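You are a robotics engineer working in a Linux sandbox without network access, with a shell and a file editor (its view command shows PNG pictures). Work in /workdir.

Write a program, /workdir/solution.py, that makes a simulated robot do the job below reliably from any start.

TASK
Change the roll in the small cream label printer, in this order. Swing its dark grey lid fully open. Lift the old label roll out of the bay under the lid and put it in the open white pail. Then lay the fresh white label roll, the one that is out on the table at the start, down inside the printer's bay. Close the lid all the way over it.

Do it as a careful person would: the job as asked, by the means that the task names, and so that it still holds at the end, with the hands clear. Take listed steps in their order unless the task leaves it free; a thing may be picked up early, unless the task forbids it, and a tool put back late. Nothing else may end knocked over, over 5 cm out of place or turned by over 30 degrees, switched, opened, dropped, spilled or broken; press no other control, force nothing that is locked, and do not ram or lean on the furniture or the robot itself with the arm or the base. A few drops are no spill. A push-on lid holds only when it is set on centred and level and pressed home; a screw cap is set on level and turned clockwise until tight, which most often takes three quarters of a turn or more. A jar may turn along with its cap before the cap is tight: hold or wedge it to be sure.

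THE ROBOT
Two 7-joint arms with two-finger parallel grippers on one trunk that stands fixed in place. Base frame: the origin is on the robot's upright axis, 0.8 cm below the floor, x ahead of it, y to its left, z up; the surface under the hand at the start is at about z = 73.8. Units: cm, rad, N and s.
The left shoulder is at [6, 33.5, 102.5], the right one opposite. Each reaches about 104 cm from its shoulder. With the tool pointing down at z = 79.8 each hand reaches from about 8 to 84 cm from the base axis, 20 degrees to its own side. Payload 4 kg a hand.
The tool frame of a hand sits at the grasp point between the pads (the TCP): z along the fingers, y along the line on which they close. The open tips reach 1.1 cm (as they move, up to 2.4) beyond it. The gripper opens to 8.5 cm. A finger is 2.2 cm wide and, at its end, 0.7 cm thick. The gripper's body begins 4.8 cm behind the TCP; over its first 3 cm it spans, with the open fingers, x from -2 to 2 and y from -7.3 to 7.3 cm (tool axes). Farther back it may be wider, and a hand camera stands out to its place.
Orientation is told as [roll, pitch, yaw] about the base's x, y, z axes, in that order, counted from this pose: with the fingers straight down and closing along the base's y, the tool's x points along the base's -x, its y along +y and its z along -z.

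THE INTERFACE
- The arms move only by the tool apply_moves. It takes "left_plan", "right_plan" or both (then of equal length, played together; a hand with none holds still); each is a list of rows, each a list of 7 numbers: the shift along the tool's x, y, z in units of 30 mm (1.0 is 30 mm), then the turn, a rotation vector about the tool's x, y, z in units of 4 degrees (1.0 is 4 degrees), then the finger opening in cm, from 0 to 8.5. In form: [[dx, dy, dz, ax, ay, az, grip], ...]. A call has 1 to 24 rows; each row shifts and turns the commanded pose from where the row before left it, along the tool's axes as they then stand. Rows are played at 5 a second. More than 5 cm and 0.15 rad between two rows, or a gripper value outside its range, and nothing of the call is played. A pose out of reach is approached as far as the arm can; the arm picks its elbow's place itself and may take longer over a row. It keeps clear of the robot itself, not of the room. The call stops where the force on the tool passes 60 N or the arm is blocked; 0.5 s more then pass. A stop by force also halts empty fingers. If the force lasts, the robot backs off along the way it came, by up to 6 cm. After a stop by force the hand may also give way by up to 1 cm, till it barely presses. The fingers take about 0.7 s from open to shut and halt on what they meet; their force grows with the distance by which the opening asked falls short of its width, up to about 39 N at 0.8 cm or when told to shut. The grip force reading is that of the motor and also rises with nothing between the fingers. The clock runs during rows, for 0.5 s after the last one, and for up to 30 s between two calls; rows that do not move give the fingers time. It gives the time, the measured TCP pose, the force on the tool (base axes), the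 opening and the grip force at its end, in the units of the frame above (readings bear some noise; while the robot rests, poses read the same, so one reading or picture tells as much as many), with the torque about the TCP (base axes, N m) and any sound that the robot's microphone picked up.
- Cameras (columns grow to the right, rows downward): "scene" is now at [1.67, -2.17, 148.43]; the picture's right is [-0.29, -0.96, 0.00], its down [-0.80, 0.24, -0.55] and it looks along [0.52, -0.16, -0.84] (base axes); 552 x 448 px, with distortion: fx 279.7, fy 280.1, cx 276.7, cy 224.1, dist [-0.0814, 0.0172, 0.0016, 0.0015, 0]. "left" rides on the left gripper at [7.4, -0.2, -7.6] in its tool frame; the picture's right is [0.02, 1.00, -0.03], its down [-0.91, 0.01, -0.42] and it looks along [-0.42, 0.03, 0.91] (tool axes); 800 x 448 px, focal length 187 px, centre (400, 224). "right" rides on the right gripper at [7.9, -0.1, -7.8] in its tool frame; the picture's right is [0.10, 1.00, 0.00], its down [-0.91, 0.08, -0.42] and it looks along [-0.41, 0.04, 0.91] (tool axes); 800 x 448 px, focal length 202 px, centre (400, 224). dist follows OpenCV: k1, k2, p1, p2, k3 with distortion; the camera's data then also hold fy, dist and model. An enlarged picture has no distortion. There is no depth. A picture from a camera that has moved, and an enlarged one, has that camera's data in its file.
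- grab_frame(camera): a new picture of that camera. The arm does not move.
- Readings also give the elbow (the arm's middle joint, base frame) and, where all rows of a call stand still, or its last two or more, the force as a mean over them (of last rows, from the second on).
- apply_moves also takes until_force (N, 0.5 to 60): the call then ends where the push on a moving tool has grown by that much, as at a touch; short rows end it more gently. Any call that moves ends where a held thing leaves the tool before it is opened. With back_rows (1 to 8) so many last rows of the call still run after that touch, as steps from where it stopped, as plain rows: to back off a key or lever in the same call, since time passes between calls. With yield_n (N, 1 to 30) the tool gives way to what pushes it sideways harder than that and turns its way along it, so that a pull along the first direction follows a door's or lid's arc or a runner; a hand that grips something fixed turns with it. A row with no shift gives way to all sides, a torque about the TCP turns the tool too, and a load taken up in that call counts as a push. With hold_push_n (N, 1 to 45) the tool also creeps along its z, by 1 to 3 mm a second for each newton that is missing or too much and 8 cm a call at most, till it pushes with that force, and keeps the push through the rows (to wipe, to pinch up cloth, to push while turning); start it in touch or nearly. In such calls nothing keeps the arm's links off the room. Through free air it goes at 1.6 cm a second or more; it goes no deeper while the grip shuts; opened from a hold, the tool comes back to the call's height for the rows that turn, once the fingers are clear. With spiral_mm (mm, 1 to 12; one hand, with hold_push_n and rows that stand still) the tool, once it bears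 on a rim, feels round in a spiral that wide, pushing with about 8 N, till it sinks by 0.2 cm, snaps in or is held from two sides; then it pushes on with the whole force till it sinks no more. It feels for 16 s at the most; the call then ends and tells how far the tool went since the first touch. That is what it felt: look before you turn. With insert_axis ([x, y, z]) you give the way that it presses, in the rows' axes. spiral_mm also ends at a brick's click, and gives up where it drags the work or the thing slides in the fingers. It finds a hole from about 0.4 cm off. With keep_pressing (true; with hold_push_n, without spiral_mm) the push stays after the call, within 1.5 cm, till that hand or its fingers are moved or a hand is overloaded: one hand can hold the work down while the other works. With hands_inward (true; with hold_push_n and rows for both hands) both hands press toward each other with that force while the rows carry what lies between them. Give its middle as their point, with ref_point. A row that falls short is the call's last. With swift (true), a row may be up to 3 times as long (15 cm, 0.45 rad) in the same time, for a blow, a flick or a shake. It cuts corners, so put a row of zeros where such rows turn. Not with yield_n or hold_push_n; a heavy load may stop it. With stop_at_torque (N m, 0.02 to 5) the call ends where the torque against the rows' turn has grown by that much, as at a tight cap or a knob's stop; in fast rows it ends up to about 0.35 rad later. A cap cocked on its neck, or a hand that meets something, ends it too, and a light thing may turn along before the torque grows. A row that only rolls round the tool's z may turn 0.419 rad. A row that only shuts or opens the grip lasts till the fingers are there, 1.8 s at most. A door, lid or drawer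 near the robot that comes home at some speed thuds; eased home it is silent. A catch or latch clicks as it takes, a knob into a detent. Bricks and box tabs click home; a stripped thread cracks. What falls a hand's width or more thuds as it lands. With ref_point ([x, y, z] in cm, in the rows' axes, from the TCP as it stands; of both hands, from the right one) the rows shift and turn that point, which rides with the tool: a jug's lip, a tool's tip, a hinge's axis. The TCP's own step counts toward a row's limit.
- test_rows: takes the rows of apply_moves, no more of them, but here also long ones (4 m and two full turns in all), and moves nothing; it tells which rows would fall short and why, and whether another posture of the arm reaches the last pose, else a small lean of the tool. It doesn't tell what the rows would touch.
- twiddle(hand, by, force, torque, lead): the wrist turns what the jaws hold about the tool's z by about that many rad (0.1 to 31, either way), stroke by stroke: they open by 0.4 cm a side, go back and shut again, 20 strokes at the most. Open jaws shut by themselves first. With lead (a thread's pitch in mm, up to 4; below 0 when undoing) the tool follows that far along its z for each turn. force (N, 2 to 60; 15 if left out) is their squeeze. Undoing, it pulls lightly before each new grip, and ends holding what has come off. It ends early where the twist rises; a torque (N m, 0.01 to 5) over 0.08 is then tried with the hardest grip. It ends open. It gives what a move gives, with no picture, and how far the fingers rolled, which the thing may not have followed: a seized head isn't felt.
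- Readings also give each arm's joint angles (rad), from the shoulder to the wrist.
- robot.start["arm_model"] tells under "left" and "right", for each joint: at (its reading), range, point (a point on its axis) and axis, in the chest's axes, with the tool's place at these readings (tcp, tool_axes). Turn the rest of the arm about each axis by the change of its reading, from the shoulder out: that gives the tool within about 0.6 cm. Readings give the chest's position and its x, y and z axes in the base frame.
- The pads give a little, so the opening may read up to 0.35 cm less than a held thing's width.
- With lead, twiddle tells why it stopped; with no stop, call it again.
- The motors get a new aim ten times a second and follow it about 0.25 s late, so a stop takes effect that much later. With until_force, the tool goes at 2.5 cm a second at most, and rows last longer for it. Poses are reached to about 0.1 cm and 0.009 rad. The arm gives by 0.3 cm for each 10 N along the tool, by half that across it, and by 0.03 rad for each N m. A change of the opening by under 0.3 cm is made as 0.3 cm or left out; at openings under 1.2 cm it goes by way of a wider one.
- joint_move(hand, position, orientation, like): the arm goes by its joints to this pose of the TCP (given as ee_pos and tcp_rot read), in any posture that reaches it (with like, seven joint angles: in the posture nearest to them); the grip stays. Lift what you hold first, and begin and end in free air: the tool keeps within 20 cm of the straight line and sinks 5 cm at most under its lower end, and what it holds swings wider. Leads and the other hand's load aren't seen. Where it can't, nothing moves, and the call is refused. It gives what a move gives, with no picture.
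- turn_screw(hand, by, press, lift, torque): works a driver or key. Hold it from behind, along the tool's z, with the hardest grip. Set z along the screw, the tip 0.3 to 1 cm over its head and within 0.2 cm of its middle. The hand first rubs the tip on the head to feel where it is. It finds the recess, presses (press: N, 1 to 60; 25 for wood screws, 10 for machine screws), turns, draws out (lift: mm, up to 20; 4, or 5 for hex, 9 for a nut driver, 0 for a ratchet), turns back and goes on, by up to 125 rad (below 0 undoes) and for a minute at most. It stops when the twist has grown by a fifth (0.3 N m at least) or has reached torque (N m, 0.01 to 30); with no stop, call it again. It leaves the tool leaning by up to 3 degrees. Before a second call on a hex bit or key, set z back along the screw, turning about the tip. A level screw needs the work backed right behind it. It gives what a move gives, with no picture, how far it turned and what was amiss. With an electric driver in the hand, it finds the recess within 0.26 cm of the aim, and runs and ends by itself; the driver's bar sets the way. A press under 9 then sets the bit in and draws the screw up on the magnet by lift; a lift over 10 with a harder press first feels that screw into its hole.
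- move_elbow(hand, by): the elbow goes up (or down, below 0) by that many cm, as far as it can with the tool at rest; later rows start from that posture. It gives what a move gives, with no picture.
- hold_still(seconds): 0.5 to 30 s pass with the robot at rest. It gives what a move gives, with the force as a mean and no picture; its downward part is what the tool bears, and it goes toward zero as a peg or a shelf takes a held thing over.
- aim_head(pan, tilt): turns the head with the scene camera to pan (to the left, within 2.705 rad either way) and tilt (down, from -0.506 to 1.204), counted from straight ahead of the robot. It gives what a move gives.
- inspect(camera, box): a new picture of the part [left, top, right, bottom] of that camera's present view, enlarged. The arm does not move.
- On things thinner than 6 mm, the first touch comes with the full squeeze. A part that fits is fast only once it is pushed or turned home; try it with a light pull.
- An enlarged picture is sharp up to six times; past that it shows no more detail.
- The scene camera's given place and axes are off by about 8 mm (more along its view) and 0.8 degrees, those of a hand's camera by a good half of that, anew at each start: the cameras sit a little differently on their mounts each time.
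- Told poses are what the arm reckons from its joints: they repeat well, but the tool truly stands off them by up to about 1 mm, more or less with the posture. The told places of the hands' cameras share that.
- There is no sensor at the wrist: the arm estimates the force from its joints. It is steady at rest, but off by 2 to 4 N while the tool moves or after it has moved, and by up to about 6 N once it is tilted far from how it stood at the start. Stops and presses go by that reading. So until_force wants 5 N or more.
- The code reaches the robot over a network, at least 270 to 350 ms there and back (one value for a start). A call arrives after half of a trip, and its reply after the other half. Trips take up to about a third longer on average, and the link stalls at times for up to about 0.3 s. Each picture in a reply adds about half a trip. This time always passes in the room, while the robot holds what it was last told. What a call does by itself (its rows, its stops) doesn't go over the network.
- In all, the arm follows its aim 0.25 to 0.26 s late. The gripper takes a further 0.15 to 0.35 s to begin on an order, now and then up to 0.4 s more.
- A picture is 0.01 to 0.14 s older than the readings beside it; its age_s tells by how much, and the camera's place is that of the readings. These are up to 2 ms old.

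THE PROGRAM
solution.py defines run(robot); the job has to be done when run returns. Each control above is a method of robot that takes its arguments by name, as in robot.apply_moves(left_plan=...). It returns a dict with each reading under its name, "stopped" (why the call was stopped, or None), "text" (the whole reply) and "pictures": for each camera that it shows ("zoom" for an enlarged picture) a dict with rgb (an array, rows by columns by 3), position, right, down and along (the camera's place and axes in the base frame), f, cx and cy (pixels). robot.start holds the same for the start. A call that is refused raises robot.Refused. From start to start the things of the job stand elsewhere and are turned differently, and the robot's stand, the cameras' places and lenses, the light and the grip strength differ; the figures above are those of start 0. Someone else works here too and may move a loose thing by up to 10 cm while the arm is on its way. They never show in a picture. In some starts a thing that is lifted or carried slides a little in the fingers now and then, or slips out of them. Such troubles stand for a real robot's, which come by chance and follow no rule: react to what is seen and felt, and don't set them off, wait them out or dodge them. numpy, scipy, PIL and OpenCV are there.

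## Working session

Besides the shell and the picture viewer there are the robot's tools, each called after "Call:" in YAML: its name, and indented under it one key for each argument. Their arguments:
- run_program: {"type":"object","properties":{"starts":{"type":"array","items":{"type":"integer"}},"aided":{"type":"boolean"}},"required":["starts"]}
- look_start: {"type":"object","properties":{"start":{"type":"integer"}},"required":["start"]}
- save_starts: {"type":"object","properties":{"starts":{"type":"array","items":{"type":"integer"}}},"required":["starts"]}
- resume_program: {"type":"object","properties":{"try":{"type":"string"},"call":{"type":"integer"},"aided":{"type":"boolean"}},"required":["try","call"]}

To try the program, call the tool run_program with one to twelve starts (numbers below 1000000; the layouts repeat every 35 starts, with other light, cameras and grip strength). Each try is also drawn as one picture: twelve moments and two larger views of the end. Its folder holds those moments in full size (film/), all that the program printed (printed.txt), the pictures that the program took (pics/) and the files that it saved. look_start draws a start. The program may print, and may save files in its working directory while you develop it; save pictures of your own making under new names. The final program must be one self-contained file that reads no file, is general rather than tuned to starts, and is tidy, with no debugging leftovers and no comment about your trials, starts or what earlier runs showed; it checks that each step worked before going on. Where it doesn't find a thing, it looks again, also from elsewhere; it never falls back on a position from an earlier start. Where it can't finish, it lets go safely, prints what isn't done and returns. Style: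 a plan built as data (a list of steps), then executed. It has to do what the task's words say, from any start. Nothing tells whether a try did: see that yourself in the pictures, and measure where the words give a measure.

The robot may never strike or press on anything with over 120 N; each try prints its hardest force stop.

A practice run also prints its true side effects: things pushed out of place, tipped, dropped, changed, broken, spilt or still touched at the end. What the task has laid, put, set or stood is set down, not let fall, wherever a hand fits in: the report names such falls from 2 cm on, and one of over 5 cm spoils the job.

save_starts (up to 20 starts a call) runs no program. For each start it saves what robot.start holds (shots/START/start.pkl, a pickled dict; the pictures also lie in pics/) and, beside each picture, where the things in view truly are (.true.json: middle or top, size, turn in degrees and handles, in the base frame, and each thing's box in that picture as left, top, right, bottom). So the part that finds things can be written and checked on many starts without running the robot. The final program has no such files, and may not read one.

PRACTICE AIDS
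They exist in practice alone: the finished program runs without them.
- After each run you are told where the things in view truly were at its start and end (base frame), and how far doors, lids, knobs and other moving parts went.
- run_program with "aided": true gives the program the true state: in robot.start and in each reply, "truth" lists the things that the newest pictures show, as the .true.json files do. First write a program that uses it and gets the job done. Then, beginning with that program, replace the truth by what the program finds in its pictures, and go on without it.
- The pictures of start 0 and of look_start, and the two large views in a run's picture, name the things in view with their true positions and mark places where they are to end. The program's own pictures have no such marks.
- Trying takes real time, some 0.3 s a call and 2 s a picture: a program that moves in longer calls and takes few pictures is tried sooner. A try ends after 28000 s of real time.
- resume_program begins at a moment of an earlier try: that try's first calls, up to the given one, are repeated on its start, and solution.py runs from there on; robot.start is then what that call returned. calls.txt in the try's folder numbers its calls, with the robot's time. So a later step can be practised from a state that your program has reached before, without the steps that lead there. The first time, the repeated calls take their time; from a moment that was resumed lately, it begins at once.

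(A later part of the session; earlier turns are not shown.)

```bash
cd /workdir && cat src/c_job.py
```

```text
# ------------------------------------------------------------------ the job

OLD, FRESH = "old roll", "fresh roll"
# The support that ends a search at once, that finds a thing, and that confirms it where it is expected.
CERTAIN, SURE, LIKELY = 0.85, 0.65, 0.5
PANS, TILT = (0, 0.5, -0.5), 0.95  # rad
BENCH = np.array([55, 0, 82])  # the middle of the room that the arms work in
FRONT = np.array([-10, 0, 1])  # the point of the printer that cameras aim at
CORNERS = np.array(list(product(np.linspace(0, 1, 4), repeat=3)))


class Job:
    def __init__(self, robot):
        self.link = Link(robot)
        self.hands = [Hand(self.link, "left", 1), Hand(self.link, "right", -1)]
        self.mount_errors = {camera: np.zeros(6) for camera in MOUNT_SLACK}
        self.things = {}  # each thing as it was last seen or left
        self.table = self.scale = None
        self.measured = False

    @property
    def printer(self):
        return self.things["printer"]

    @property
    def carrier(self):
        return next((hand for hand in self.hands if hand.load), None)

    def hand_near(self, name):
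        return self.carrier or min(self.hands, key=lambda hand: norm(self.things[name].place - hand.shoulder))

    def on_table(self, point, height):
        return np.append(point[:2], self.table + self.scale * height)

    def roll_in_bay(self):
        return Thing(ROLL, self.printer.at(CRADLE), self.printer.yaw + 90, self.scale, 90)

    def roll_in_pail(self):
        return Thing(ROLL, self.on_table(self.things["pail"].place, PAIL_FLOOR + ROLL_RADIUS), 90, self.scale, 90)

    def roll_in_hand(self, hand):
        return Thing(ROLL, hand.pose.at(hand.grasp), bearing(hand.pose.axes[:, 1]), self.scale, 90)

    # ---- getting about

    def crowding(self, poses, but=None, grasp=None):
        """How much nearer than 1.5 cm a hand at these poses, or its roll, comes to any thing but one."""
        points = [box.origin + (box.low + CORNERS * (box.high - box.low)) @ box.axes.T
                  for pose in poses for box in gripper_boxes(pose, WIDE)]
        if grasp is not None:
            points += [pose.at(grasp) + (2 * CORNERS - 1) * ROLL_RADIUS * self.scale for pose in poses]
        points = np.vstack(points)
        boxes = [box for name, thing in self.things.items() if name != but for box in thing.boxes().values()]
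        return max(0, *(1.5 - box.distance(points).min() for box in boxes))

    def awkwardness(self, hand, poses, name):
        return max(map(hand.strain, poses)) + 10 * self.crowding(poses, but=name)

    def travel(self, hand, pose, heights=(17, 24)):
        """Go up, across at the first of the heights that is clear, and down to a pose."""
        for height in heights:
            start, end = (hand.eased(low.shifted(UP * max(self.table + self.scale * height - low.place[2], 0)))
                          for low in (hand.pose, pose))
            route = [start] + [hand.eased(point) for point in waypoints(start, [end], 3.9)]
            if not self.crowding(route, hand.load, hand.grasp):
                break
        for _ in range(3):
            hand.move(route + [hand.eased(pose)])
            if norm(hand.pose.place - hand.eased(pose).place) < 1:
                return
            route = route[np.argmin([norm(point.place - hand.pose.place) for point in route]):]
        raise Mishap(f"the {hand.name} hand didn't get where it was sent")

    def park(self, but=None):
        for hand in self.hands:
            if hand is not but and not hand.resting:
                self.travel(hand, hand.rest, heights=[24])
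                if not hand.load:
                    hand.unwind()

    def raise_hands(self):
        for hand in self.hands:
            hand.unwind()

    # ---- looking

    def picture(self, camera, box=None):
        if box is None:
            picture = self.link.call("grab_frame", camera=camera)["pictures"][camera]
        else:
            picture = self.link.call("inspect", camera=camera, box=box)["pictures"]["zoom"]
        screens = [box for hand in self.hands for box in gripper_boxes(hand.pose, hand.width)[:-1]]
        return View(picture, camera, self.mount_errors, screens)

    def view_of(self, thing, camera, box=None):
        """A new picture, with all that may hide the thing in it."""
        view, hand = self.picture(camera, box), self.carrier
        if thing.parts is not PRINTER:
            view.screens += self.printer.solids().values()
        if thing.parts is not ROLL and hand:
            half = self.scale * np.array([ROLL_RADIUS, ROLL_WIDTH / 2, ROLL_RADIUS])
            view.screens.append(Box(hand.pose.at(hand.grasp), hand.pose.axes @ turn(LEFT, -35), -half, half))
        return view

    def close_up(self, thing, view):
        middle, radius = ((FRONT, 17) if thing.parts is PRINTER else
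                          (UP * PAIL_HEIGHT / 2, 14) if thing.parts is PAIL else (0 * UP, 9))
        pixel, half = view.project(thing.at(middle)), radius * view.pixels_per_cm(thing.at(middle))
        if 3 * half > view.size[1] or not view.holds(pixel):
            return view
        box = np.clip([pixel - half, pixel + half], 0, view.size)
        return self.view_of(thing, view.camera, box.astype(int).ravel().tolist())

    def sight(self, camera, expected, half, apart_from=None, tries=3):
        """The thing as a camera shows it within about half of the expected place, and the view; or None twice."""
        view = self.view_of(expected, camera)
        passed = [apart_from.place] if apart_from else []
        best, found = SURE, (None, None)
        for guess in proposals(view, expected, half):
            if tries and best < CERTAIN and all(norm(guess.place - place) > 4 for place in passed):
                close = self.close_up(guess, view)
                thing = refined(guess, close)
                if thing.parts is PRINTER and self.measured:
                    thing = at_height(thing, close, self.printer.place[2])
                support = close.support(thing)
                if support > best and (thing.parts is not ROLL or close.looks_white(thing)):
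                    best, found = support, (thing, close)
                passed.append(guess.place)
                tries -= 1
        return found

    def sweep(self, expected, apart_from=None):
        """Sightings of a thing by the head's camera, as it looks over the table."""
        for pan in PANS:
            self.park()
            self.link.call("aim_head", pan=pan, tilt=TILT)
            thing, view = self.sight("scene", expected, 64, apart_from, tries=6)
            if thing:
                yield thing, view

    def look(self, hand, expected, half=8, apart_from=None):
        """Look for a thing near the expected place with a hand's camera, from two sides if need be."""
        self.park(but=hand)
        if expected.parts is PRINTER:
            point, lean = expected.at(FRONT), 25
        else:
            point, lean = expected.at(UP * (PAIL_HEIGHT if expected.parts is PAIL else 0)), 12
        heading = bearing(point - hand.shoulder) / 2
        for aside in (0, 1):
            self.travel(hand, hand.vantage(point, heading - 40 * aside * hand.side, lean + 12 * aside, 28))
            thing = self.sight(hand.name, expected, half, apart_from)[0]
            if thing:
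                return thing
        return None

    def find(self, hand, name):
        """Find a thing with a hand's camera: where it was last, or else where the head's camera sees it."""
        last, other = self.things[name], self.things.get({OLD: FRESH, FRESH: OLD}.get(name))
        anywhere = last._replace(place=np.append(BENCH[:2], last.place[2]))
        hideouts = []
        if last.parts is ROLL:
            anywhere, hideouts = last._replace(place=self.on_table(BENCH, ROLL_RADIUS)), [self.roll_in_bay()]
        for lead in chain([last], (thing for thing, _ in self.sweep(anywhere, other)), hideouts):
            thing = self.look(hand, lead, apart_from=other)
            if thing:
                self.things[name] = thing
                return thing
        raise Mishap(f"the {name} is nowhere to be seen")

    def locate(self, name):
        return self.find(self.hand_near(name), name)

    def confirmed(self, hand, thing):
        """The thing as the hand's camera shows it from close by, or None if it has gone."""
        view = self.view_of(thing, hand.name)
        slack = [1, 1, 0.5, 5, 0, 0] if thing.parts is ROLL else [1, 1, 0, 0, 0, 0]
        thing = fit(view.best_match([thing], 1.2, 0.3)[1], [view], slack, (0.3, 0.15, 0.1))
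        return thing if view.support(thing) > LIKELY else None

    def approach(self, hand, name, pose, way_in):
        """Hover by a pose at a thing and make sure that it is still there. Returns the corrected pose."""
        self.travel(hand, pose.shifted(-way_in))
        before, now = self.things[name], self.confirmed(hand, self.things[name])
        if not now:
            raise Mishap(f"the {name} isn't where it was")
        self.things[name] = now
        pose = pose.shifted(now.place - before.place)
        hand.go(pose.shifted(-way_in))
        return pose

    def measure_printer(self):
        """Fit the printer and the camera mounts to views from the head and from both hands."""
        for printer, view in self.sweep(Thing(PRINTER, BENCH - KEY, 0, 1)):
            sightings, views = [printer], [view]
            self.take_as_printer(printer)
            for hand, (aside, lean, distance) in product(self.hands, [(0, 20, 34), (-55, 32, 28), (55, 32, 24)]):
                self.park(but=hand)
                point = self.printer.at(FRONT)
                heading = bearing(point - hand.shoulder) - aside * hand.side
                self.travel(hand, hand.vantage(point, heading, lean, distance))
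                printer, view = self.sight(hand.name, self.printer._replace(scale=1), 0)
                if printer:
                    sightings.append(printer)
                    views.append(view)
                    self.take_as_printer(crossed(sightings, views))
            if all(sum(view.camera == hand.name for view in views) >= 2 for hand in self.hands):
                self.take_as_printer(fit(self.printer, views, [2, 2, 2, 5, 0.1, 5], sightings=sightings))
                if min(view.support(self.printer) for view in views) > SURE:
                    self.measured, self.things[OLD] = True, self.roll_in_bay()
                    return
                self.mount_errors.update({camera: np.zeros(6) for camera in MOUNT_SLACK})
        raise Mishap("the printer wasn't seen well enough")

    def take_as_printer(self, printer):
        self.things["printer"], self.scale = printer, printer.scale
        self.table = printer.place[2] - printer.scale * HINGE_HEIGHT

    def spot(self, name, parts, height):
        """Find a thing on the table with the head's camera."""
        for thing, _ in self.sweep(Thing(parts, self.on_table(BENCH, height), 0, self.scale), self.things[OLD]):
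            self.things[name] = thing
            return
        raise Mishap(f"the {name} is nowhere to be seen")

    # ---- the lid

    def pinch(self, hand, angle, corner):
        """The pose in which a corner of the pads (1: the far one, -1: the near one) has the tab by its sides."""
        tab = self.printer._replace(pitch=angle).at([LID_FRONT - 0.75 / self.scale, 0, TAB_HEIGHT], True)
        pad = [0.7 * corner, 0, tip_reach(TAB_WIDTH * self.scale) - 0.4]
        return hand.reaching(pad, tab, self.printer.yaw, 28 + angle / 12)

    def swing(self, hand, goal, helper=None):
        """Swing the lid by its tab to an angle. A helper holds the printer down till the catch has let go."""
        start, width = self.printer.pitch, TAB_WIDTH * self.scale
        corner = 1 if start + goal < LID_OPEN else -1
        way_in = self.printer.axes() @ [1.5, 0, -3]
        hand.grip(width + 1.4)
        hand.go(self.approach(hand, "printer", self.pinch(hand, start, corner), way_in))
        hand.seize(width, "tab")
        way_out = self.hold_down(helper) if helper else None
        angles = np.linspace(start, goal, int(abs(goal - start) / (1 if helper else 2.5)) + 2)
        hand.move([self.pinch(hand, angle, corner) for angle in angles[1:]])
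        if helper:
            helper.move(way_out, step=1)
        hand.grip(width + 1.4)
        hand.nudge(-way_in)
        if abs(self.locate("printer").pitch - goal) > 10:
            raise Mishap("the lid hasn't followed the hand")

    def hold_down(self, hand):
        """Press on the bare edge of the printer's deck. Returns the way back out."""
        spot = self.printer.at([-14, 4.55 * hand.side, DECK])
        pose = pose_with([-PAD_HALF, 0, tip_reach(0)], spot, attitude(self.printer.yaw - 90 * hand.side, 66))
        outward = self.printer.axes() @ LEFT * hand.side
        hand.grip(0)
        self.travel(hand, pose.shifted(12 * outward + 4 * UP))
        hand.go(pose.shifted(outward + UP))
        hand.go(pose.shifted(0.4 * UP))
        pushed = hand.press(-35 * UP - 5 * outward)
        lifted = hand.pose.shifted(0.5 * UP - pushed)
        return [lifted, lifted.shifted(12 * outward + 4 * UP)]

    def unlatch_lid(self):
        if self.locate("printer").pitch < 4:
            helper = self.hand_near(FRESH)
            hand = next(hand for hand in self.hands if hand is not helper)
            self.park(but=hand)
            self.swing(hand, 22, helper)

    def raise_lid(self):
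        if self.printer.pitch < 45:
            self.swing(self.hand_near("printer"), 55)
        self.swing(self.hand_near("printer"), LID_OPEN + 1.5)

    def lid_is_open(self):
        return self.locate("printer").pitch > LID_OPEN - 2.5

    def lower_lid(self):
        for goal in (52, 8):
            if self.printer.pitch > goal + 10:
                self.swing(self.hand_near("printer"), goal)

    def press_lid_home(self):
        hand = self.hand_near("printer")
        spot = self.printer.at([LID_FRONT + 1.4, 0, LID_TOP + 0.5], True)
        pose = hand.reaching([-PAD_HALF, 0, tip_reach(0)], spot, self.printer.yaw, 12)
        hand.grip(0)
        hand.go(self.approach(hand, "printer", pose, -3 * UP))
        pushed = hand.press(-52 * UP, after_click=-12 * UP)
        hand.nudge(3 * UP - pushed)
        hand.grip(WIDE)

    def lid_is_shut(self):
        return self.locate("printer").pitch < 1.4

    # ---- the rolls

    def grab(self, hand, name, width):
        hand.seize(width * self.scale, name)
        hand.load, hand.taken_at = name, hand.pose
        hand.grasp = (self.things[name].place - hand.pose.place) @ hand.pose.axes * [1, 0, 1]

    def set_down(self, hand, pose, room=0.45):
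        """Lower the roll till it bears, near this pose, and open the fingers by so much."""
        hand.go(pose.shifted(1.8 * UP))
        for _ in range(3):
            hand.move([pose.shifted(-0.8 * UP)], step=0.22, guard=7)
            if hand.pose.place[2] < pose.place[2] + 0.6:
                break
        self.things[hand.load] = self.roll_in_hand(hand)
        hand.load = hand.grasp = None
        hand.grip(hand.width + room)

    def tip_over(self, hand, name):
        """Take a standing roll across its round side, turn it by a quarter and lay it down close by."""
        middle = self.things[name].place
        headings = sorted(range(20, 160, 5), key=lambda heading: abs(heading - 90))
        poses = [Pose(middle + 0.3 * UP, attitude(-hand.side * heading, 55)) for heading in headings]
        pose = min(poses, key=lambda pose: self.awkwardness(hand, [pose], name))
        hand.grip(WIDE)
        hand.go(self.approach(hand, name, pose, 5 * pose.axes[:, 2] - 3 * UP))
        self.grab(hand, name, 2 * ROLL_RADIUS)

        def laying(bed):
            return pose_with(hand.grasp, bed, attitude(-90 * hand.side, -35))

        def cost(bed):
            return self.awkwardness(hand, [laying(bed), self.face_grip(hand, bed, 0)], name) + 0.3 * norm(bed - middle)

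        pose = laying(min(middle + UP * self.scale * (ROLL_RADIUS - ROLL_WIDTH / 2) + grid(12, 3), key=cost))
        self.travel(hand, pose.shifted(3 * UP), heights=(7, 17, 24))
        self.set_down(hand, pose, room=WIDE)
        hand.nudge(-7 * pose.axes[:, 2])

    def face_grip(self, hand, middle, heading):
        return hand.reaching([0, 0, tip_reach(ROLL_WIDTH * self.scale)], middle + UP, heading, 18)

    def take(self, name, beside):
        """Lift a roll by its flat faces, with the hand that is nearer to the thing named beside."""
        if self.carrier:
            return
        hand = self.hand_near(beside)
        roll = self.find(hand, name)
        if norm(roll.place - self.roll_in_pail().place) < PAIL_RADIUS:
            raise Mishap(f"the {name} lies in the pail")
        if not roll.pitch:
            self.tip_over(hand, name)
            roll = self.find(hand, name)
        if not roll.pitch:
            raise Mishap(f"the {name} still stands")
        hand.grip(ROLL_WIDTH * self.scale + 1.2)
        pose = self.approach(hand, name, self.face_grip(hand, roll.place, wrap(roll.yaw + 90, 180)), -6 * UP)
        hand.go(pose.shifted(2 * UP))
        hand.grip(ROLL_WIDTH * self.scale + 0.4)  # the bay leaves no more room for the fingers
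        hand.move([pose], step=0.4, guard=12)
        self.grab(hand, name, ROLL_WIDTH)
        hand.nudge(8 * UP, step=1)

    def regauge(self, hand):
        """See where the roll now sits between the fingers."""
        roll = self.confirmed(hand, self.roll_in_hand(hand))
        if roll:
            hand.grasp = (roll.place - hand.pose.place) @ hand.pose.axes * [1, 0, 1]

    def set_in_pail(self):
        hand, bed = self.carrier, self.roll_in_pail().place
        pose = pose_with(hand.grasp, bed, attitude(bearing(bed - hand.shoulder) / 2, 6))
        pose = pose.shifted((bed - pose.at(KNUCKLES)) * [1, 1, 0])  # they only just fit in
        way_in = -UP * (PAIL_HEIGHT * self.scale + 2.5)
        pose = self.approach(hand, "pail", pose, way_in)
        self.regauge(hand)
        self.set_down(hand, pose.shifted((bed - pose.at(hand.grasp)) * UP))
        hand.go(pose.shifted(-way_in))

    def lay_in_bay(self):
        hand, way_in = self.carrier, -UP * 9.5 * self.scale
        pose = hand.reaching(hand.grasp, self.roll_in_bay().place, self.printer.yaw, 20)
        self.approach(hand, "printer", pose, way_in)
        self.regauge(hand)
        pose = pose_with(hand.grasp, self.roll_in_bay().place, pose.axes)
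        hand.go(pose.shifted(-0.8 * way_in))
        self.set_down(hand, pose)
        hand.nudge(-way_in, step=1)

    def seen_in(self, name, holder, bed):
        """Look into the pail or the printer for a roll; bed tells where it would lie."""
        self.locate(holder)
        roll = self.sight(self.hand_near(holder).name, bed(), 0)[0]
        if roll:
            self.things[name] = roll
        return roll

    def old_roll_is_in_pail(self):
        return self.seen_in(OLD, "pail", self.roll_in_pail) is not None

    def fresh_roll_is_in_bay(self):
        roll = self.seen_in(FRESH, "printer", self.roll_in_bay)
        return roll is not None and roll.pitch > 0 and norm(roll.place - self.roll_in_bay().place) < 2

    # ---- after a mishap

    def back_off(self):
        """Note where a lost roll fell, and draw the hands back from what they touch."""
        for hand in self.hands:
            if hand.load and not hand.gripping:
                roll = self.roll_in_hand(hand)
                self.things[hand.load] = roll._replace(place=self.on_table(roll.place, ROLL_RADIUS))
                hand.load = hand.grasp = None
            if not hand.load and hand.gripping:
                hand.grip(hand.width + 1)
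        for hand in self.hands:
            if not hand.resting:
                hand.nudge(5 * UP)

    def put_back(self):
        """Set a roll that is still held down where it was taken."""
        hand = self.carrier
        if hand:
            self.travel(hand, hand.taken_at.shifted(9 * UP))
            self.set_down(hand, hand.taken_at)


# ------------------------------------------------------------------ the plan

Step = namedtuple("Step", "text actions check", defaults=(None,))
ATTEMPTS = 5

PLAN = [
    Step("raise the hands out of the view", [(Job.raise_hands,)]),
    Step("measure the printer", [(Job.measure_printer,)]),
    Step("find the pail", [(Job.spot, "pail", PAIL, 0)]),
    Step("find the fresh roll", [(Job.spot, FRESH, ROLL, ROLL_WIDTH / 2)]),
    Step("swing the lid fully open", [(Job.unlatch_lid,), (Job.raise_lid,)], Job.lid_is_open),
    Step("put the old roll in the pail",
         [(Job.locate, "pail"), (Job.take, OLD, "pail"), (Job.set_in_pail,)], Job.old_roll_is_in_pail),
    Step("lay the fresh roll in the bay",
         [(Job.locate, "printer"), (Job.take, FRESH, FRESH), (Job.lay_in_bay,)], Job.fresh_roll_is_in_bay),
    Step("close the lid", [(Job.lower_lid,), (Job.press_lid_home,)], Job.lid_is_shut),
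    Step("take the hands away", [(Job.park,)]),
]
GIVE_UP = Step("let go and take the hands away", [(Job.back_off,), (Job.put_back,), (Job.park,)])


def carry_out(job, step):
    """Do a step, and do it again till its check is passed. Returns whether it is done."""
    for attempt in range(ATTEMPTS):
        try:
            if attempt:
                job.back_off()
                if step.check and not job.carrier and step.check(job):
                    return True
            for action, *arguments in step.actions:
                action(job, *arguments)
            if step.check and not step.check(job):
                raise Mishap("it doesn't look done")
            return True
        except Mishap as mishap:
            print(f"Trying to {step.text}: {mishap}.")
    return False


def run(robot):
    job = Job(robot)
    for number, step in enumerate(PLAN):
        if not carry_out(job, step):
            carry_out(job, GIVE_UP)
            print("Not done:", "; ".join(left.text for left in PLAN[number:]))
            return
    print("The roll is changed.")
```

```bash
cd /workdir && cat src/b_arm.py; cat tmp/e0.py tmp/e1.py
```

```text
# ------------------------------------------------------------------ arms

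WIDE, PAD_HALF = 8.5, 1.1
WRIST, KNUCKLES, CAMERA = np.array([[0, 0, -31], [0, 0, -7], [7.6, 0, -7.7]])  # in the tool's frame
EASY_REACH, FULL_REACH = 68.5, 71.5  # from the shoulder to the wrist


class Pose(namedtuple("Pose", "place axes")):
    def at(self, local):
        return self.place + self.axes @ local

    def shifted(self, by):
        return Pose(self.place + by, self.axes)


def attitude(heading, lean):
    """Tool axes with the fingers leaning from straight down toward the heading, and the camera on that side."""
    return turn(UP, heading) @ turn(LEFT, -lean) @ np.diag([1, -1, -1])


def pose_with(local, point, axes):
    """The pose that brings a point of the tool to a point in the room."""
    return Pose(point - axes @ local, axes)


def tip_reach(opening):
    """How far the fingertips reach beyond the TCP; they swing on links."""
    return np.sqrt(5.75 ** 2 - (opening / 2 - 0.57) ** 2) - 3.3


def gripper_boxes(pose, opening):
    """Boxes round the gripper; the last one holds its camera."""
    half, tip = opening / 2, tip_reach(opening)
    finger = [((-PAD_HALF, half, tip - 3.8), (PAD_HALF, half + 1.2, tip)),
              ((-1.9, half - 1, -5.5), (1.9, half + 3.1, tip - 3.8)),
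              ((-2, 0, -9.5), (2, 6.8, -4.8))]
    body = [((-3.7, -3.7, -31), (3.7, 3.7, -7.8)), ((-5.8, -2.3, -12), (9.5, 2.3, -7.8))]
    return [Box(pose.place, pose.axes * [1, side, 1], np.array(low), np.array(high))
            for side, spans in [(-1, finger), (1, finger + body)] for low, high in spans]


def waypoints(start, poses, step):
    """Poses on straight lines from start through the given ones, at most step and 7 degrees apart."""
    found = []
    for end in poses:
        spin = Rotation.from_matrix(start.axes.T @ end.axes).as_rotvec(degrees=True)
        count = int(max(norm(end.place - start.place) / step, norm(spin) / 7)) + 1
        found += [Pose(start.place + share * (end.place - start.place), start.axes @ turn(spin, share))
                  for share in np.arange(1, count + 1) / count]
        start = end
    return found


class Link:
    """The robot, its latest readings and the number of clicks that it has heard."""

    def __init__(self, robot):
        self.robot, self.readings, self.clicks = robot, dict(robot.start), 0

    def call(self, control, **arguments):
        try:
            reply = getattr(self.robot, control)(**arguments)
        except self.robot.Refused as refusal:
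            raise Mishap(f"{control} was refused: {refusal}") from refusal
        self.readings.update(reply)
        self.clicks += "click" in reply["text"]
        return reply


class Hand:
    def __init__(self, link, name, side):
        self.link, self.name, self.side = link, name, side
        self.shoulder = np.array([6, side * 33.5, 102.5])
        self.rest = Pose(self.shoulder + [46, side * 18.5, 12.5], attitude(0, 10))
        self.opening = WIDE
        self.load = None  # the name of the roll that it has taken
        self.grasp = None  # that roll's middle in the tool's frame
        self.taken_at = None  # the pose in which it took that roll

    def read(self, what):
        return np.array(self.link.readings[f"{self.name}_{what}"])

    @property
    def pose(self):
        return Pose(self.read("ee_pos"), Rotation.from_euler("xyz", self.read("tcp_rot")).as_matrix() * [-1, 1, -1])

    @property
    def width(self):
        return float(self.read("grip_width"))

    @property
    def gripping(self):
        return self.width > self.opening + 0.4

    @property
    def resting(self):
        return norm(self.pose.place - self.rest.place) < 2

    def strain(self, pose):
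        """How far the wrist lies outside the range in which the arm moves freely."""
        arm = pose.at(WRIST) - self.shoulder
        return max(norm(arm) - EASY_REACH, 32 - norm(arm[:2]), 0)

    def reaching(self, local, point, heading, lean):
        """Like pose_with, for the lean nearest to the given one that suits the arm."""
        leans = sorted(range(-10, 60), key=lambda other: abs(other - lean))
        return min((pose_with(local, point, attitude(heading, other)) for other in leans), key=self.strain)

    def vantage(self, point, heading, lean, distance):
        """A pose from which the hand's camera sees a point past the fingers and their load."""
        sight = turn(LEFT, -3 if self.load else -12) @ UP
        return self.reaching(CAMERA + distance * sight, point, heading, lean)

    def eased(self, pose):
        """The pose, shifted level as far as it takes to bring it within reach."""
        *level, height = pose.at(WRIST) - self.shoulder
        out = np.clip(norm(level), 24, np.sqrt(max(FULL_REACH ** 2 - height ** 2, 24 ** 2)))
        return pose.shifted(np.append(level, 0) * (out / norm(level) - 1))

    def play(self, rows, guard=None):
        limit = {"until_force": guard} if guard else {}
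        for first in range(0, len(rows), 24):
            plan = [[*map(float, row), self.opening] for row in rows[first:first + 24]]
            reply = self.link.call("apply_moves", **{f"{self.name}_plan": plan}, **limit)
            if self.load and not self.gripping:
                raise Mishap(f"the {self.load} has left the fingers")
            if reply["stopped"]:
                return

    def grip(self, opening):
        self.opening = float(np.clip(opening, 0, WIDE))
        self.play([np.zeros(6)])

    def seize(self, width, name):
        self.grip(width - 1.2)
        if abs(self.width - width) > 0.6:
            raise Mishap(f"the fingers have missed the {name}")

    def move(self, poses, step=4, guard=None):
        """Head through the poses, till the force has grown by guard."""
        route = [self.pose] + waypoints(self.pose, poses, step)
        self.play([[*(end.place - start.place) @ start.axes / 3,
                    *Rotation.from_matrix(start.axes.T @ end.axes).as_rotvec(degrees=True) / 4]
                   for start, end in zip(route, route[1:])], guard)

    def nudge(self, by, step=1.5):
        self.move([self.pose.shifted(by)], step)

    def go(self, pose, step=0.5):
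        """Feel the way to a pose."""
        for _ in range(3):
            self.move([pose], step, guard=10)
            if norm(self.pose.place - pose.place) < 0.25:
                return
        raise Mishap(f"the {self.name} hand was held up on its way")

    def press(self, force, after_click=None):
        """Build up a push in small steps, as the arm gives. Returns how far the aim has moved."""
        idle, clicks, total = self.read("ft_force"), self.link.clicks, np.zeros(3)
        for _ in range(40):
            if after_click is not None and self.link.clicks > clicks:
                force = after_click
            missing = force + self.read("ft_force") - idle
            if missing @ force < 0.1 * force @ force or norm(total) > 8:
                break
            shift = np.clip(0.025 * missing, -0.35, 0.35)
            self.nudge(shift)
            total += shift
        return total

    def unwind(self):
        """Go to the rest pose by the joints, with the elbow up."""
        self.link.call("joint_move", hand=self.name, position=self.rest.place.tolist(),
                       orientation=Rotation.from_matrix(self.rest.axes * [-1, 1, -1]).as_euler("xyz").tolist(),
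                       like=[-0.43 * self.side, 0.55, 0, 1.4, 0, 0.9, 0.43 * self.side])

np.set_printoptions(precision=2, suppress=True, linewidth=200)
def setup(robot, which=0):
    global link, h, job, P
    job = Job(robot); link = job.link; h = job.hands[which]; job.raise_hands(); link.call('aim_head', pan=0, tilt=.95)
    T = link.call('grab_frame', camera='scene')['truth']
    lid = [t for t in T if t['name'] == 'printer lid'][0]; pail = [t for t in T if t['name'] == 'small pail'][0]
    s = (pail['size'][0] + pail['size'][2]) / (16.2 + 13.54)
    P = Thing(PRINTER, np.array(lid['pivot']), bearing(lid['axis']) - 90, s, lid['now']); job.take_as_printer(P)
def say(*n, pic=False):
    r = dict(link.readings); x = ''
    if pic:
        x = [(np.array(t['pivot']) - P.place, t['now']) for t in link.call('grab_frame', camera=h.name)['truth'] if t['name'] == 'printer lid']
    print(*n, (P.local(h.pose.at([0, 0, 2.42])) - [0, 0, DECK]) * P.scale, h.read('ft_force'), h.read('wrist_torque'), h.width, h.read('grip_force'), *(x[0] if x else ''), *[x[:60] for x in r['text'].split('\n') if not x.startswith(('t:', 'left_', 'left j', 'right_', 'right j', 'chest', 'head', 'stops'))])
def run(robot):
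    setup(robot); h.grip(0)
    A = attitude(P.yaw, 63) @ turn(UP, -90 * h.side); u = P.axes() @ AHEAD
    pose = pose_with([0, 0, 2.42], P.at([-12.55, 0.2, DECK]) + 0.7 * UP, A)
    job.travel(h, pose.shifted(-2 * u + 5 * UP), [24]); say('hover', h.read('joint angles'), h.read('elbow'), pic=True)
    h.go(pose.shifted(-0.9 * u + 0.6 * UP)); say('near', pic=True)
    for i in range(5):
        h.nudge(-0.2 * UP); say('down')
    h.nudge(0.3 * UP); say('up', pic=True)
    for i in range(5):
        h.nudge(0.3 * u); say('in')
    say('in', pic=True)
    for g in (1.3, 2.2):
        h.grip(g); say('open', pic=True)
```

```bash
cd /workdir && cat src/a_see.py; cat src/z_dev.py
```

```text
"""Change the roll in the label printer.

Things are found by fitting outline models to the pictures. The printer, seen
from several sides, also gives the table's height, the size of the things and
the errors of the camera mounts. The job itself is the list PLAN at the end.
Lengths are in cm, forces in N and angles in degrees, unless said otherwise.
"""
from collections import namedtuple
from itertools import chain, product

import cv2
import numpy as np
from scipy.ndimage import map_coordinates, maximum_filter
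from scipy.optimize import least_squares
from scipy.spatial.transform import Rotation

AHEAD, LEFT, UP = np.eye(3)


class Mishap(Exception):
    """An attempt at a step went wrong; the step may be tried again."""


def turn(axis, angle):
    return Rotation.from_rotvec(axis * np.radians(angle)).as_matrix()


def norm(vectors):
    return np.linalg.norm(vectors, axis=-1)


def bearing(vector):
    return np.degrees(np.arctan2(vector[1], vector[0]))


def wrap(angle, period=360):
    return (angle + period / 2) % period - period / 2


def grid(half, step):
    """Level shifts that cover a square."""
    ticks = np.linspace(-half, half, 2 * round(half / step) + 1)
    return np.array(list(product(ticks, ticks, [0])))


# ------------------------------------------------------------------ shapes

# A convex piece of a thing. edge: "dark" if it is darker than what surrounds
# it, "any" for any contrast, None if its outline isn't used. A hinged piece
# follows the thing's pitch, a solid one hides what lies behind it, and a flat
# one shows only from the side that it faces.
Part = namedtuple("Part", "points edge hinged solid faces", defaults=(False, False, None))


def block(low, high, corner=0.0, top=0.0):
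    """Points on a box whose upright and top edges are rounded."""
    middle, half = np.add(high, low)[:2] / 2, np.subtract(high, low)[:2] / 2
    points = []
    for quarter, signs in enumerate([(1, 1), (-1, 1), (-1, -1), (1, -1)]):
        centre = middle + signs * (half - corner)
        for angle in np.radians(90 * quarter + np.linspace(0, 90, 5)):
            out = np.array([np.cos(angle), np.sin(angle)])
            points.append([*(centre + corner * out), low[2]])
            for rise in np.radians([0, 30, 60, 90]):
                points.append([*(centre + (corner - top + top * np.cos(rise)) * out),
                               high[2] - top + top * np.sin(rise)])
    return np.array(points)


def ring(radius, height):
    angles = np.linspace(0, 2 * np.pi, 48, endpoint=False)
    return np.c_[radius * np.cos(angles), radius * np.sin(angles), np.full(48, height)]


# Proportions at scale 1. The printer's origin is the middle of its hinge, with
# x toward its back. A roll's origin is its middle, the pail's is its foot.
HINGE_HEIGHT, DECK, LID_FRONT, LID_TOP = 8.25, -0.2, -11.31, 2.5
TAB_WIDTH, TAB_HEIGHT, LID_OPEN = 4.0, 2.03, 105
SWITCH, KEY = np.array([-14.63, 2.79, 0.13]), np.array([-14.7, -2.79, 0.15])
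CRADLE = np.array([-6.41, 0, -3.33])
ROLL_RADIUS, ROLL_WIDTH, CORE_RADIUS = 3.58, 6.17, 1.41
PAIL_RADIUS, PAIL_HEIGHT, PAIL_FLOOR = 7.9, 13.5, 0.7

PRINTER = {
    "lid": Part(block([LID_FRONT, -5.69, 0.15], [-0.09, 5.69, LID_TOP], 1.27, 0.5), "dark", True, True),
    "tab": Part(block([-12.55, -1.9, 1.78], [-11.2, 1.9, 2.27], 0.15, 0.1), "any", True, True),
    "switch": Part(block([-1.09, -0.68, -0.34], [1.09, 0.68, 0.34], 0.25, 0.2) @ turn(LEFT, -12) + SWITCH, "dark"),
    "key": Part(block([-0.77, -1.07, -0.31], [0.77, 1.07, 0.31], 0.3, 0.25) + KEY, "dark"),
    "lamp": Part(block([-14.07, -0.24, -0.18], [-13.59, 0.24, -0.13]), "dark"),
    "slot": Part(block([-17.85, -3.48, -4.3], [-17.82, 3.48, -3.9]), "dark", faces=-AHEAD),
    "tray": Part(block([-22.08, -1.98, -5.18], [-17.82, 1.98, -4.94]), "dark"),
    "front": Part(block([-17.8, -5.7, -8], [-11, 5.7, DECK - 0.1]), None, solid=True),
    "back wall": Part(block([-1, -5.7, -8], [-0.4, 5.7, DECK]), None, solid=True),
    "left wall": Part(block([-11, 5, -8], [-1, 5.7, DECK]), None, solid=True),
    "right wall": Part(block([-11, -5.7, -8], [-1, -5, DECK]), None, solid=True),
}
ROLL = {
    "paper": Part(np.vstack([ring(ROLL_RADIUS, ROLL_WIDTH / 2), ring(ROLL_RADIUS, -ROLL_WIDTH / 2)]), "any", True),
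    **{(name, side): Part(ring(radius, side * ROLL_WIDTH / 2), edge, True, faces=side * UP)
       for name, radius, edge in [("face", ROLL_RADIUS, "any"), ("core", CORE_RADIUS, "dark")]
       for side in (1, -1)},
}
PAIL = {
    "wall": Part(np.vstack([ring(PAIL_RADIUS, PAIL_HEIGHT), ring(PAIL_RADIUS - 0.1, 0.2)]), "any"),
    "rim": Part(ring(PAIL_RADIUS - 0.05, PAIL_HEIGHT), "any"),
}


class Box(namedtuple("Box", "origin axes low high")):
    """A box that reaches from low to high along its own axes."""

    def hides(self, points, eye):
        start = (points - self.origin) @ self.axes
        way = (eye - points) @ self.axes + 1e-9
        cuts = (self.low - start) / way, (self.high - start) / way
        enter, leave = np.minimum(*cuts).max(1), np.maximum(*cuts).min(1)
        return (enter < leave) & (leave > 0) & (enter < 1)

    def distance(self, points):
        local = (points - self.origin) @ self.axes
        return norm(local - np.clip(local, self.low, self.high))


class Thing(namedtuple("Thing", "parts place yaw scale pitch", defaults=(0.0,))):
    """A shape in the room. pitch is the lid's opening, or 90 for a lying roll."""

    def axes(self, hinged=False):
        return turn(UP, self.yaw) @ turn(LEFT, self.pitch * hinged)

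    def at(self, local, hinged=False):
        return self.place + self.scale * np.asarray(local) @ self.axes(hinged).T

    def local(self, point):
        return (point - self.place) @ self.axes() / self.scale

    def shifted(self, by):
        return self._replace(place=self.place + by)

    def changed(self, by):
        """The thing with its x, y, z, yaw, scale and pitch changed by so much."""
        return Thing(self.parts, self.place + by[:3], self.yaw + by[3], self.scale + by[4], self.pitch + by[5])

    def boxes(self):
        return {name: Box(self.place, self.axes(part.hinged),
                          self.scale * part.points.min(0), self.scale * part.points.max(0))
                for name, part in self.parts.items()}

    def solids(self):
        return {name: box for name, box in self.boxes().items() if self.parts[name].solid}


# ------------------------------------------------------------------ pictures

LEAST_OUTLINE = 20  # a shorter visible outline counts for less


class Outline(namedtuple("Outline", "local hinged dark normals")):
    """Points on a thing's visible edges, with their outward normals in the picture."""

    def points(self, thing):
        return np.where(self.hinged[:, None], thing.at(self.local, True), thing.at(self.local))


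class View:
    """A picture, its camera, and the boxes that may stand in the way of things."""

    def __init__(self, picture, camera, mount_errors, screens=()):
        self.camera, self.mount_errors, self.screens = camera, mount_errors, list(screens)
        self.position = np.array(picture["position"])
        self.axes = np.column_stack([picture[name] for name in ("right", "down", "along")])
        self.focal = np.array([picture["f"], picture.get("fy", picture["f"])], np.float32)
        self.centre = np.array([picture["cx"], picture["cy"]], np.float32)
        self.rgb = np.asarray(picture["rgb"], np.uint8)
        self.size = np.array(self.rgb.shape[1::-1])
        if picture.get("dist") is not None:
            lens = np.vstack([np.c_[np.diag(self.focal), self.centre], UP])
            self.rgb = cv2.undistort(self.rgb, lens, np.array(picture["dist"], float))
        self.shade = (self.rgb.min(2) + self.rgb.mean(2)).astype(np.float32) / 2
        down, right = np.gradient(cv2.GaussianBlur(self.shade, (0, 0), 1.0))
        self.slope = right + 1j * down
        self.grain = max(0.35, 1.8 * float(np.median(abs(self.slope))))
        self.edges = self.slope / np.hypot(abs(self.slope), self.grain)

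    def frame(self, error=None):
        """The camera's true place and axes, given the error of its mount."""
        error = self.mount_errors[self.camera] if error is None else error
        return self.position + self.axes @ error[:3], self.axes @ turn(error[3:], 1)

    def project(self, points, error=None):
        eye, axes = self.frame(error)
        seen = (points - eye) @ axes
        return seen[..., :2] / np.maximum(seen[..., 2:], 1) * self.focal + self.centre

    def point_at(self, pixel, height):
        eye, axes = self.frame()
        ray = axes @ np.append((pixel - self.centre) / self.focal, 1)
        return eye + ray * (height - eye[2]) / ray[2]

    def pixels_per_cm(self, point):
        return self.focal[0] / max((point - self.position) @ self.axes[:, 2], 5)

    def holds(self, pixels):
        return ((pixels > 3) & (pixels < self.size - 4)).all(-1)

    def outline(self, thing, spacing=0.25):
        eye, solids, pieces = self.frame()[0], thing.solids(), []
        for name, part in thing.parts.items():
            points = thing.at(part.points, part.hinged)
            sight = eye - points.mean(0)
            averted = part.faces is not None and thing.axes(part.hinged) @ part.faces @ sight < 0.15 * norm(sight)
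            if part.edge is None or averted:
                continue
            pixels = self.project(points)
            hull = cv2.convexHull(pixels.astype(np.float32), returnPoints=False)[:, 0]
            hull = np.append(hull, hull[0])
            run = np.append(0, np.cumsum(norm(np.diff(points[hull], axis=0))))
            marks = np.arange(spacing / 2, run[-1], spacing)
            local = np.column_stack([np.interp(marks, run, column) for column in part.points[hull].T])
            sides = (np.diff(pixels[hull], axis=0) @ [1, 1j])[np.searchsorted(run, marks) - 1]
            points = thing.at(local, part.hinged)
            shown = self.holds(self.project(points))
            for box in self.screens + [box for other, box in solids.items() if other != name]:
                shown &= ~box.hides(points, eye)
            count = shown.sum()
            pieces.append((local[shown], np.full(count, part.hinged), np.full(count, part.edge == "dark"),
                           -1j * np.exp(1j * np.angle(sides[shown]))))
        return Outline(*map(np.concatenate, zip(*pieces)))

    def supports(self, thing, shifts, slop, spacing=0.25):
        """For each shift of the thing: the share of its outline that has an edge within slop."""
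        outline = self.outline(thing, spacing)
        eye, axes = self.frame()
        seen = np.float32((outline.points(thing) - eye) @ axes).T[:, None] + np.float32(shifts @ axes).T[..., None]
        columns, rows = seen[:2] / np.maximum(seen[2], 1) * self.focal[:, None, None] + self.centre[:, None, None]
        normals, best = np.complex64(outline.normals), 0
        spread = max(slop * self.pixels_per_cm(thing.place) - 0.8, 0)
        for offset in np.linspace(-spread, spread, int(spread + 1.7)).tolist():
            edge = self.edges[np.clip(rows + offset * normals.imag + 0.5, 0, self.size[1] - 1).astype(np.int32),
                              np.clip(columns + offset * normals.real + 0.5, 0, self.size[0] - 1).astype(np.int32)]
            agreement = (edge * normals.conj()).real
            best = np.maximum(best, np.where(outline.dark, agreement, abs(agreement)))
        return np.square(np.square(best)).sum(1) / max(len(normals), LEAST_OUTLINE / spacing)

    def support(self, thing):
        return self.supports(thing, np.zeros((1, 3)), 0.12)[0]

    def looks_white(self, roll):
        hull = cv2.convexHull(self.project(roll.at(ROLL["paper"].points, True)).astype(np.int32))
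        inside = self.shade[cv2.fillConvexPoly(np.zeros(self.shade.shape, np.uint8), hull, 1) > 0]
        return np.sum(inside < 0.55 * np.median(self.shade)) < 0.25 * len(inside)

    def best_match(self, guesses, half, step):
        """The best support among the guesses and their level shifts, and the thing so placed."""
        shifts, found = grid(half, step), []
        for guess in guesses:
            supports = self.supports(guess, shifts, 0.6 * step, spacing=1.5 * step)
            found.append((supports.max(), guess.shifted(shifts[supports.argmax()])))
        return max(found, key=lambda pair: pair[0])

    def nearest_edges(self, thing, reach):
        """The outline, the edge pixel within reach of each of its points, and its weight."""
        outline = self.outline(thing)
        span = max(2.5, reach * self.pixels_per_cm(thing.place))
        offsets = np.arange(-span, span, 0.25)
        normals = outline.normals[:, None]
        probes = (self.project(outline.points(thing)) @ [1, 1j])[:, None] + offsets * normals
        slope = (map_coordinates(self.slope, [probes.imag, probes.real], order=2, prefilter=False) * normals.conj()).real
        slope = np.where(outline.dark[:, None], np.maximum(slope, 0), abs(slope))
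        chosen = np.arange(len(slope)), (slope * np.exp(-0.5 * (offsets / span) ** 2)).argmax(1)
        return outline, probes[chosen], slope[chosen] / np.hypot(slope[chosen], 2 * self.grain)

    def colour_spots(self, channel, radius):
        """Round spots in which one colour channel stands out: (strength, pixel) of each."""
        logs = np.log(cv2.GaussianBlur(self.rgb.astype(np.float32), (0, 0), 0.7) + 12)
        logs -= np.median(logs[logs.sum(2) >= np.median(logs.sum(2))], axis=0)
        excess = np.maximum(logs[..., channel] - np.delete(logs, channel, 2).max(2), 0)
        spots = cv2.GaussianBlur(excess, (0, 0), 0.6 * radius) - cv2.GaussianBlur(excess, (0, 0), 1.8 * radius)
        rows, columns = np.nonzero((spots == maximum_filter(spots, int(2 * radius) + 3)) & (spots > 0.03))
        return [(spots[row, column], np.array([column, row])) for row, column in zip(rows, columns)]

    def key_pairs(self, near):
        """Pixels of red and green spots that are spaced like the switch and the key, best first."""
        radius, pairs = 0.9 * self.pixels_per_cm(near), []
        for (redness, red), (greenness, green) in product(self.colour_spots(0, radius), self.colour_spots(1, radius)):
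            if norm(red - green) < 15 * radius:
                gap = norm(self.point_at(red, near[2]) - self.point_at(green, near[2]))
                if 0.7 < gap / norm(SWITCH - KEY) < 1.4:
                    pairs.append((redness * greenness, np.array([red, green])))
        return [pair for _, pair in sorted(pairs, key=lambda entry: -entry[0])]


MOUNT_SLACK = {"scene": [0.7, 0.7, 1.2, 0.8, 0.8, 0.8],
               "left": [0.4, 0.4, 0.7, 0.45, 0.45, 0.45],
               "right": [0.4, 0.4, 0.7, 0.45, 0.45, 0.45]}
POSE_SLACK = 0.04


def fit(thing, views, slack, reaches=(0.5, 0.3, 0.15, 0.1), sightings=None):
    """Draw a thing's outline onto the edges in the views.

    slack tells how far its x, y, z, yaw, scale and pitch may be off. Given
    sightings, the thing as each view alone shows it, the errors of the camera
    mounts are fitted along with it.
    """
    calibrate = sightings is not None
    values = np.zeros(6 + (18 + 3 * len(views)) * calibrate)

    def mounts(values):
        return {camera: part * MOUNT_SLACK[camera] for camera, part in zip(MOUNT_SLACK, values[6:24].reshape(-1, 6))}

    def misfits(values, matches, reach):
        moved, found = thing.changed(values[:6] * slack), [values]
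        for index, (view, (outline, pixels, weights)) in enumerate(zip(views, matches)):
            error = None
            if calibrate:
                error = mounts(values)[view.camera]
                error[:3] += POSE_SLACK * values[24:].reshape(-1, 3)[index]
            gaps = ((view.project(outline.points(moved), error) @ [1, 1j] - pixels) * outline.normals.conj()).real
            gaps /= view.pixels_per_cm(thing.place) * 0.4 * reach
            found.append(weights * np.sign(gaps) * np.sqrt(np.log1p(gaps ** 2)) * 5 * reach)
        return np.concatenate(found)

    for reach in reaches:
        sightings = sightings or [thing.changed(values[:6] * slack)] * len(views)
        matches = [view.nearest_edges(seen, reach) for view, seen in zip(views, sightings)]
        values, sightings = least_squares(misfits, values, args=(matches, reach), max_nfev=25).x, None
        views[0].mount_errors.update(mounts(values))
    return thing.changed(values[:6] * slack)


def printers_at_keys(view, near, scale):
    """Printers of this scale whose switch and key lie on the view's red and green spots."""
    eye = view.frame()[0]
    for pair in view.key_pairs(near):
        switch, key = (view.point_at(pixel, eye[2] - 1) - eye for pixel in pair)
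        middle = eye + (switch + key) / 2 * scale * norm(SWITCH - KEY) / norm(switch - key)
        printer = Thing(PRINTER, middle, wrap(bearing(switch - key) - bearing(SWITCH - KEY)), scale)
        printer = printer._replace(place=printer.at(-(SWITCH + KEY) / 2))
        lids = [printer._replace(pitch=angle) for angle in np.arange(0, LID_OPEN + 1, 2.5)]
        yield view.best_match(lids, 0, 0.6)[1]


WORK_RADIUS = 92  # round the robot's axis


def stances(thing, yaws=range(0, 180, 15)):
    """The ways in which a roll or the pail may rest at its place."""
    if thing.parts is not ROLL:
        return [thing]
    return [thing._replace(pitch=0)] + [thing._replace(pitch=90, yaw=thing.yaw + yaw) for yaw in yaws]


def proposals(view, thing, half):
    """Places up to about half from the expected one at which the view may show the thing, best first."""
    if thing.parts is PRINTER:
        return list(printers_at_keys(view, thing.at(KEY), thing.scale))
    tiles = [thing.shifted(shift) for shift in grid(half, 8) if norm((thing.place + shift)[:2]) < WORK_RADIUS]
    found = [view.best_match(stances(tile), 4, 0.5) for tile in tiles if view.holds(view.project(tile.place))]
    return [guess for _, guess in sorted(found, key=lambda pair: -pair[0])]


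def refined(guess, view):
    """The thing fitted to a close view, beginning at a rough guess."""
    if guess.parts is PRINTER:
        guess = next(printers_at_keys(view, guess.at(KEY), guess.scale), guess)
        return fit(guess, [view], [2, 2, 2, 5, 0, 5], (0.8, 0.5, 0.3, 0.15, 0.1))
    guess = view.best_match(stances(guess, range(0, 180, 10)), 1.2, 0.3)[1]
    return fit(guess, [view], [1, 1, 1, 10, 0, 0] if guess.parts is ROLL else [1, 1, 0, 0, 0.02, 0])


def at_height(printer, view, height):
    """The printer fitted once more, now with its hinge at a known height."""
    key = printer.at(KEY * [1, 0, 0])
    return fit(printer.shifted(view.point_at(view.project(key), height) - key), [view], [1, 1, 0, 3, 0, 5])


def crossed(sightings, views):
    """The printer at the scale at which its sightings, each made at scale 1, come to one place."""
    eyes = np.array([view.position for view in views])
    rays = np.array([sighting.place for sighting in sightings]) - eyes
    spread = rays - rays.mean(0)
    scale = np.clip(np.sum((eyes.mean(0) - eyes) * spread) / np.sum(spread ** 2), 0.85, 1.15)
    return sightings[-1]._replace(place=(eyes + scale * rays).mean(0), scale=scale)


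# ---- dev only
import pickle as _pk, time as _tm, inspect as _ins
np.set_printoptions(precision=2, suppress=True, linewidth=200)
_S = dict(n=0, truth=[], link=None)
def _log(*a):
    with open('log.txt', 'a') as f: print(int(_S['link'].readings['t']) if _S['link'] else 0, *a, file=f)
def _who():
    return '/'.join([f.function for f in _ins.stack(0)[2:9] if f.function not in ('play', 'move', 'carry_out', 'run', '<module>', '_call')][:3][::-1])
_c0 = Link.call
def _call(self, control, **a):
    _S['link'] = self
    r = _c0(self, control, **a)
    if r.get('truth') and r.get('pictures'): _S['truth'] = r['truth']
    if r.get('pictures'): _S['pic'] = r['pictures']
    h = a.get('hand') or ('left' if 'left_plan' in a else 'right' if 'right_plan' in a else None)
    if h:
        L = self.readings
        _log('M', _who(), h[0], np.round(L[h+'_ee_pos'], 1), 'F', np.round(L[h+'_ft_force']).astype(int), 'w', L[h+'_grip_width'], int(L[h+'_grip_force']), 'q', np.round(L[h+'_joint angles'], 1),
             *['!'+l[:100] for l in r['text'].split('\n') if not l.startswith(('t:', 'left_', 'right_', 'chest', 'head', 'left joints', 'right joints'))])
    return r
Link.call = _call
def _err(t):
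    T = _S['truth']
    if t.parts is PRINTER:
        for x in T:
            if x['name'] == 'printer lid': return 'err', t.place - x['pivot'], 'lid %.1f' % x['now']
        return ()
    c = t.at(UP*6.77) if t.parts is PAIL else t.place
    X = [x for x in T if x['name'] == ('small pail' if t.parts is PAIL else 'label roll')]
    if not X: return ()
    x = min(X, key=lambda x: norm(c - x['centre'])); return 'err', c - x['centre'], x['yaw'], x['tilt']
_v0 = View.__init__
def _vi(self, picture, *a, **k):
    _v0(self, picture, *a, **k); self.raw = {k: v for k, v in picture.items() if k != 'rgb' and k != 'dist'}
View.__init__ = _vi
_s0 = View.support
def _sup(self, t):
    v = _s0(self, t); _S['n'] += 1
    kind = 'printer' if t.parts is PRINTER else 'pail' if t.parts is PAIL else 'roll'
    _log('V', _S['n'], _who(), self.camera, kind, 'sup %.2f' % v, t.place.round(1), 'yaw %.1f s %.3f p %.1f' % t[2:], *_err(t))
    im = self.rgb.copy()
    for u in self.project(self.outline(t).points(t)): cv2.circle(im, tuple(np.round(u*16).astype(int)), 16, (255, 255, 0), -1, cv2.LINE_AA, 4)
    cv2.putText(im, '%d %s %.2f' % (_S['n'], kind, v), (5, 25), 0, .9, (255, 0, 255), 2)
    cv2.imwrite('v%03d.jpg' % _S['n'], im[..., ::-1])
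    _pk.dump(dict(pic=dict(self.raw, rgb=cv2.imencode('.png', self.rgb)[1]), camera=self.camera, errors=self.mount_errors, screens=[tuple(b) for b in self.screens], kind=kind, thing=tuple(t)[1:], truth=_S['truth'], who=_who(), sup=v), open('v%03d.pkl' % _S['n'], 'wb'))
    return v
View.support = _sup
_p0 = print
def print(*a, **k):
    _p0(*a, **k)
    if not k: _log('P', *a)
```

```bash
cd /workdir && cat runs/014_start19/printed.txt | cut -c1-260; ls runs/014_start19 runs/014_start19/pics runs/014_start19/film | head -80
```

```text
hover [ 0.59  0.91 -0.1   1.82 -0.74 -0.81 -1.19] [ 33.8   14.92 128.4 ] [-13.87   0.21   5.52] [ 0.4  0.3 -1. ] [ 0.28 -0.07  0.02] 0.0 24.2 [0. 0. 0.] -0.0
near [-12.69   0.25   1.26] [-3.3  2.1  2.3] [ 0.05 -0.01  0.  ] 0.0 25.0 [0. 0. 0.] -0.0
down [-12.68   0.25   1.09] [-0.9  2.5  1.7] [ 0.02  0.07 -0.09] 0.0 24.3
down [-12.71   0.25   0.86] [-1.1  2.   2.4] [ 0.08  0.21 -0.05] 0.0 24.4
down [-12.68   0.24   0.74] [-0.3  2.6  3.3] [ 0.07  0.17 -0.15] 0.0 24.5
down [-12.69   0.24   0.74] [-1.7  3.2  6.8] [ 0.11  0.15 -0.12] 0.0 24.1
down [-12.69   0.24   0.75] [-2.8  3.9  9.4] [ 0.12  0.16 -0.1 ] 0.0 24.2
up [-12.68   0.24   0.74] [-0.9  2.9  5.6] [ 0.09  0.17 -0.13] 0.0 24.7 [0. 0. 0.] -0.0
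in [-12.49   0.2    0.74] [-4.4  2.   6. ] [ 0.03  0.03 -0.09] 0.0 24.7
in [-12.24   0.15   0.76] [-5.7  2.2  6. ] [ 0.06  0.11 -0.14] 0.0 24.6
in [-11.89   0.14   0.76] [-4.2  1.5  4.1] [ 0.06 -0.05 -0.17] 0.0 24.4
in [-11.74   0.16   0.76] [-7.   3.2  6.9] [-0.03  0.08 -0.31] 0.0 24.1
in [-11.74   0.16   0.76] [-13.1   5.8   9. ] [-0.06  0.04 -0.28] 0.0 24.7
in [-11.74   0.16   0.76] [-13.1   5.8   9. ] [-0.06  0.04 -0.28] 0.0 24.7 [0. 0. 0.] -0.0
open [-11.95   0.15   0.89] [-4.1  2.6  2.2] [ 0.19 -0.02 -0.14] 1.37 0.0 [0. 0. 0.] 0.0
open [-11.99   0.12   1.01] [-3.4  2.9  3.5] [ 0.15  0.06 -0.23] 1.96 0.0 [0. 0. 0.] 0.0
runs/014_start19:
calls.txt
film
film.png
pics
printed.txt
solution.py

runs/014_start19/film:
00_0s.png
01_29s.png
02_52s.png
03_76s.png
04_102s.png
05_131s.png
06_157s.png
07_196s.png
08_246s.png
09_309s.png
10_383s.png
11_434s.png

runs/014_start19/pics:
281_scene.json
281_scene.png
284_left.json
284_left.png
286_left.json
286_left.png
293_left.json
293_left.png
300_left.json
300_left.png
302_left.json
302_left.png
304_left.json
304_left.png
```

```bash
cd /workdir && python3 -c "
from PIL import Image
ims=[Image.open(f'runs/014_start19/pics/{n}_left.png').crop((200,150,600,448)).resize((800,596),Image.LANCZOS) for n in (286,300,302,304)]
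m=Image.new('RGB',(1600,1192))
for i,im in enumerate(ims): m.paste(im,((i%2)*800,(i//2)*596))
m.save('tmp/m.png')"
```

```text
(no output)
```

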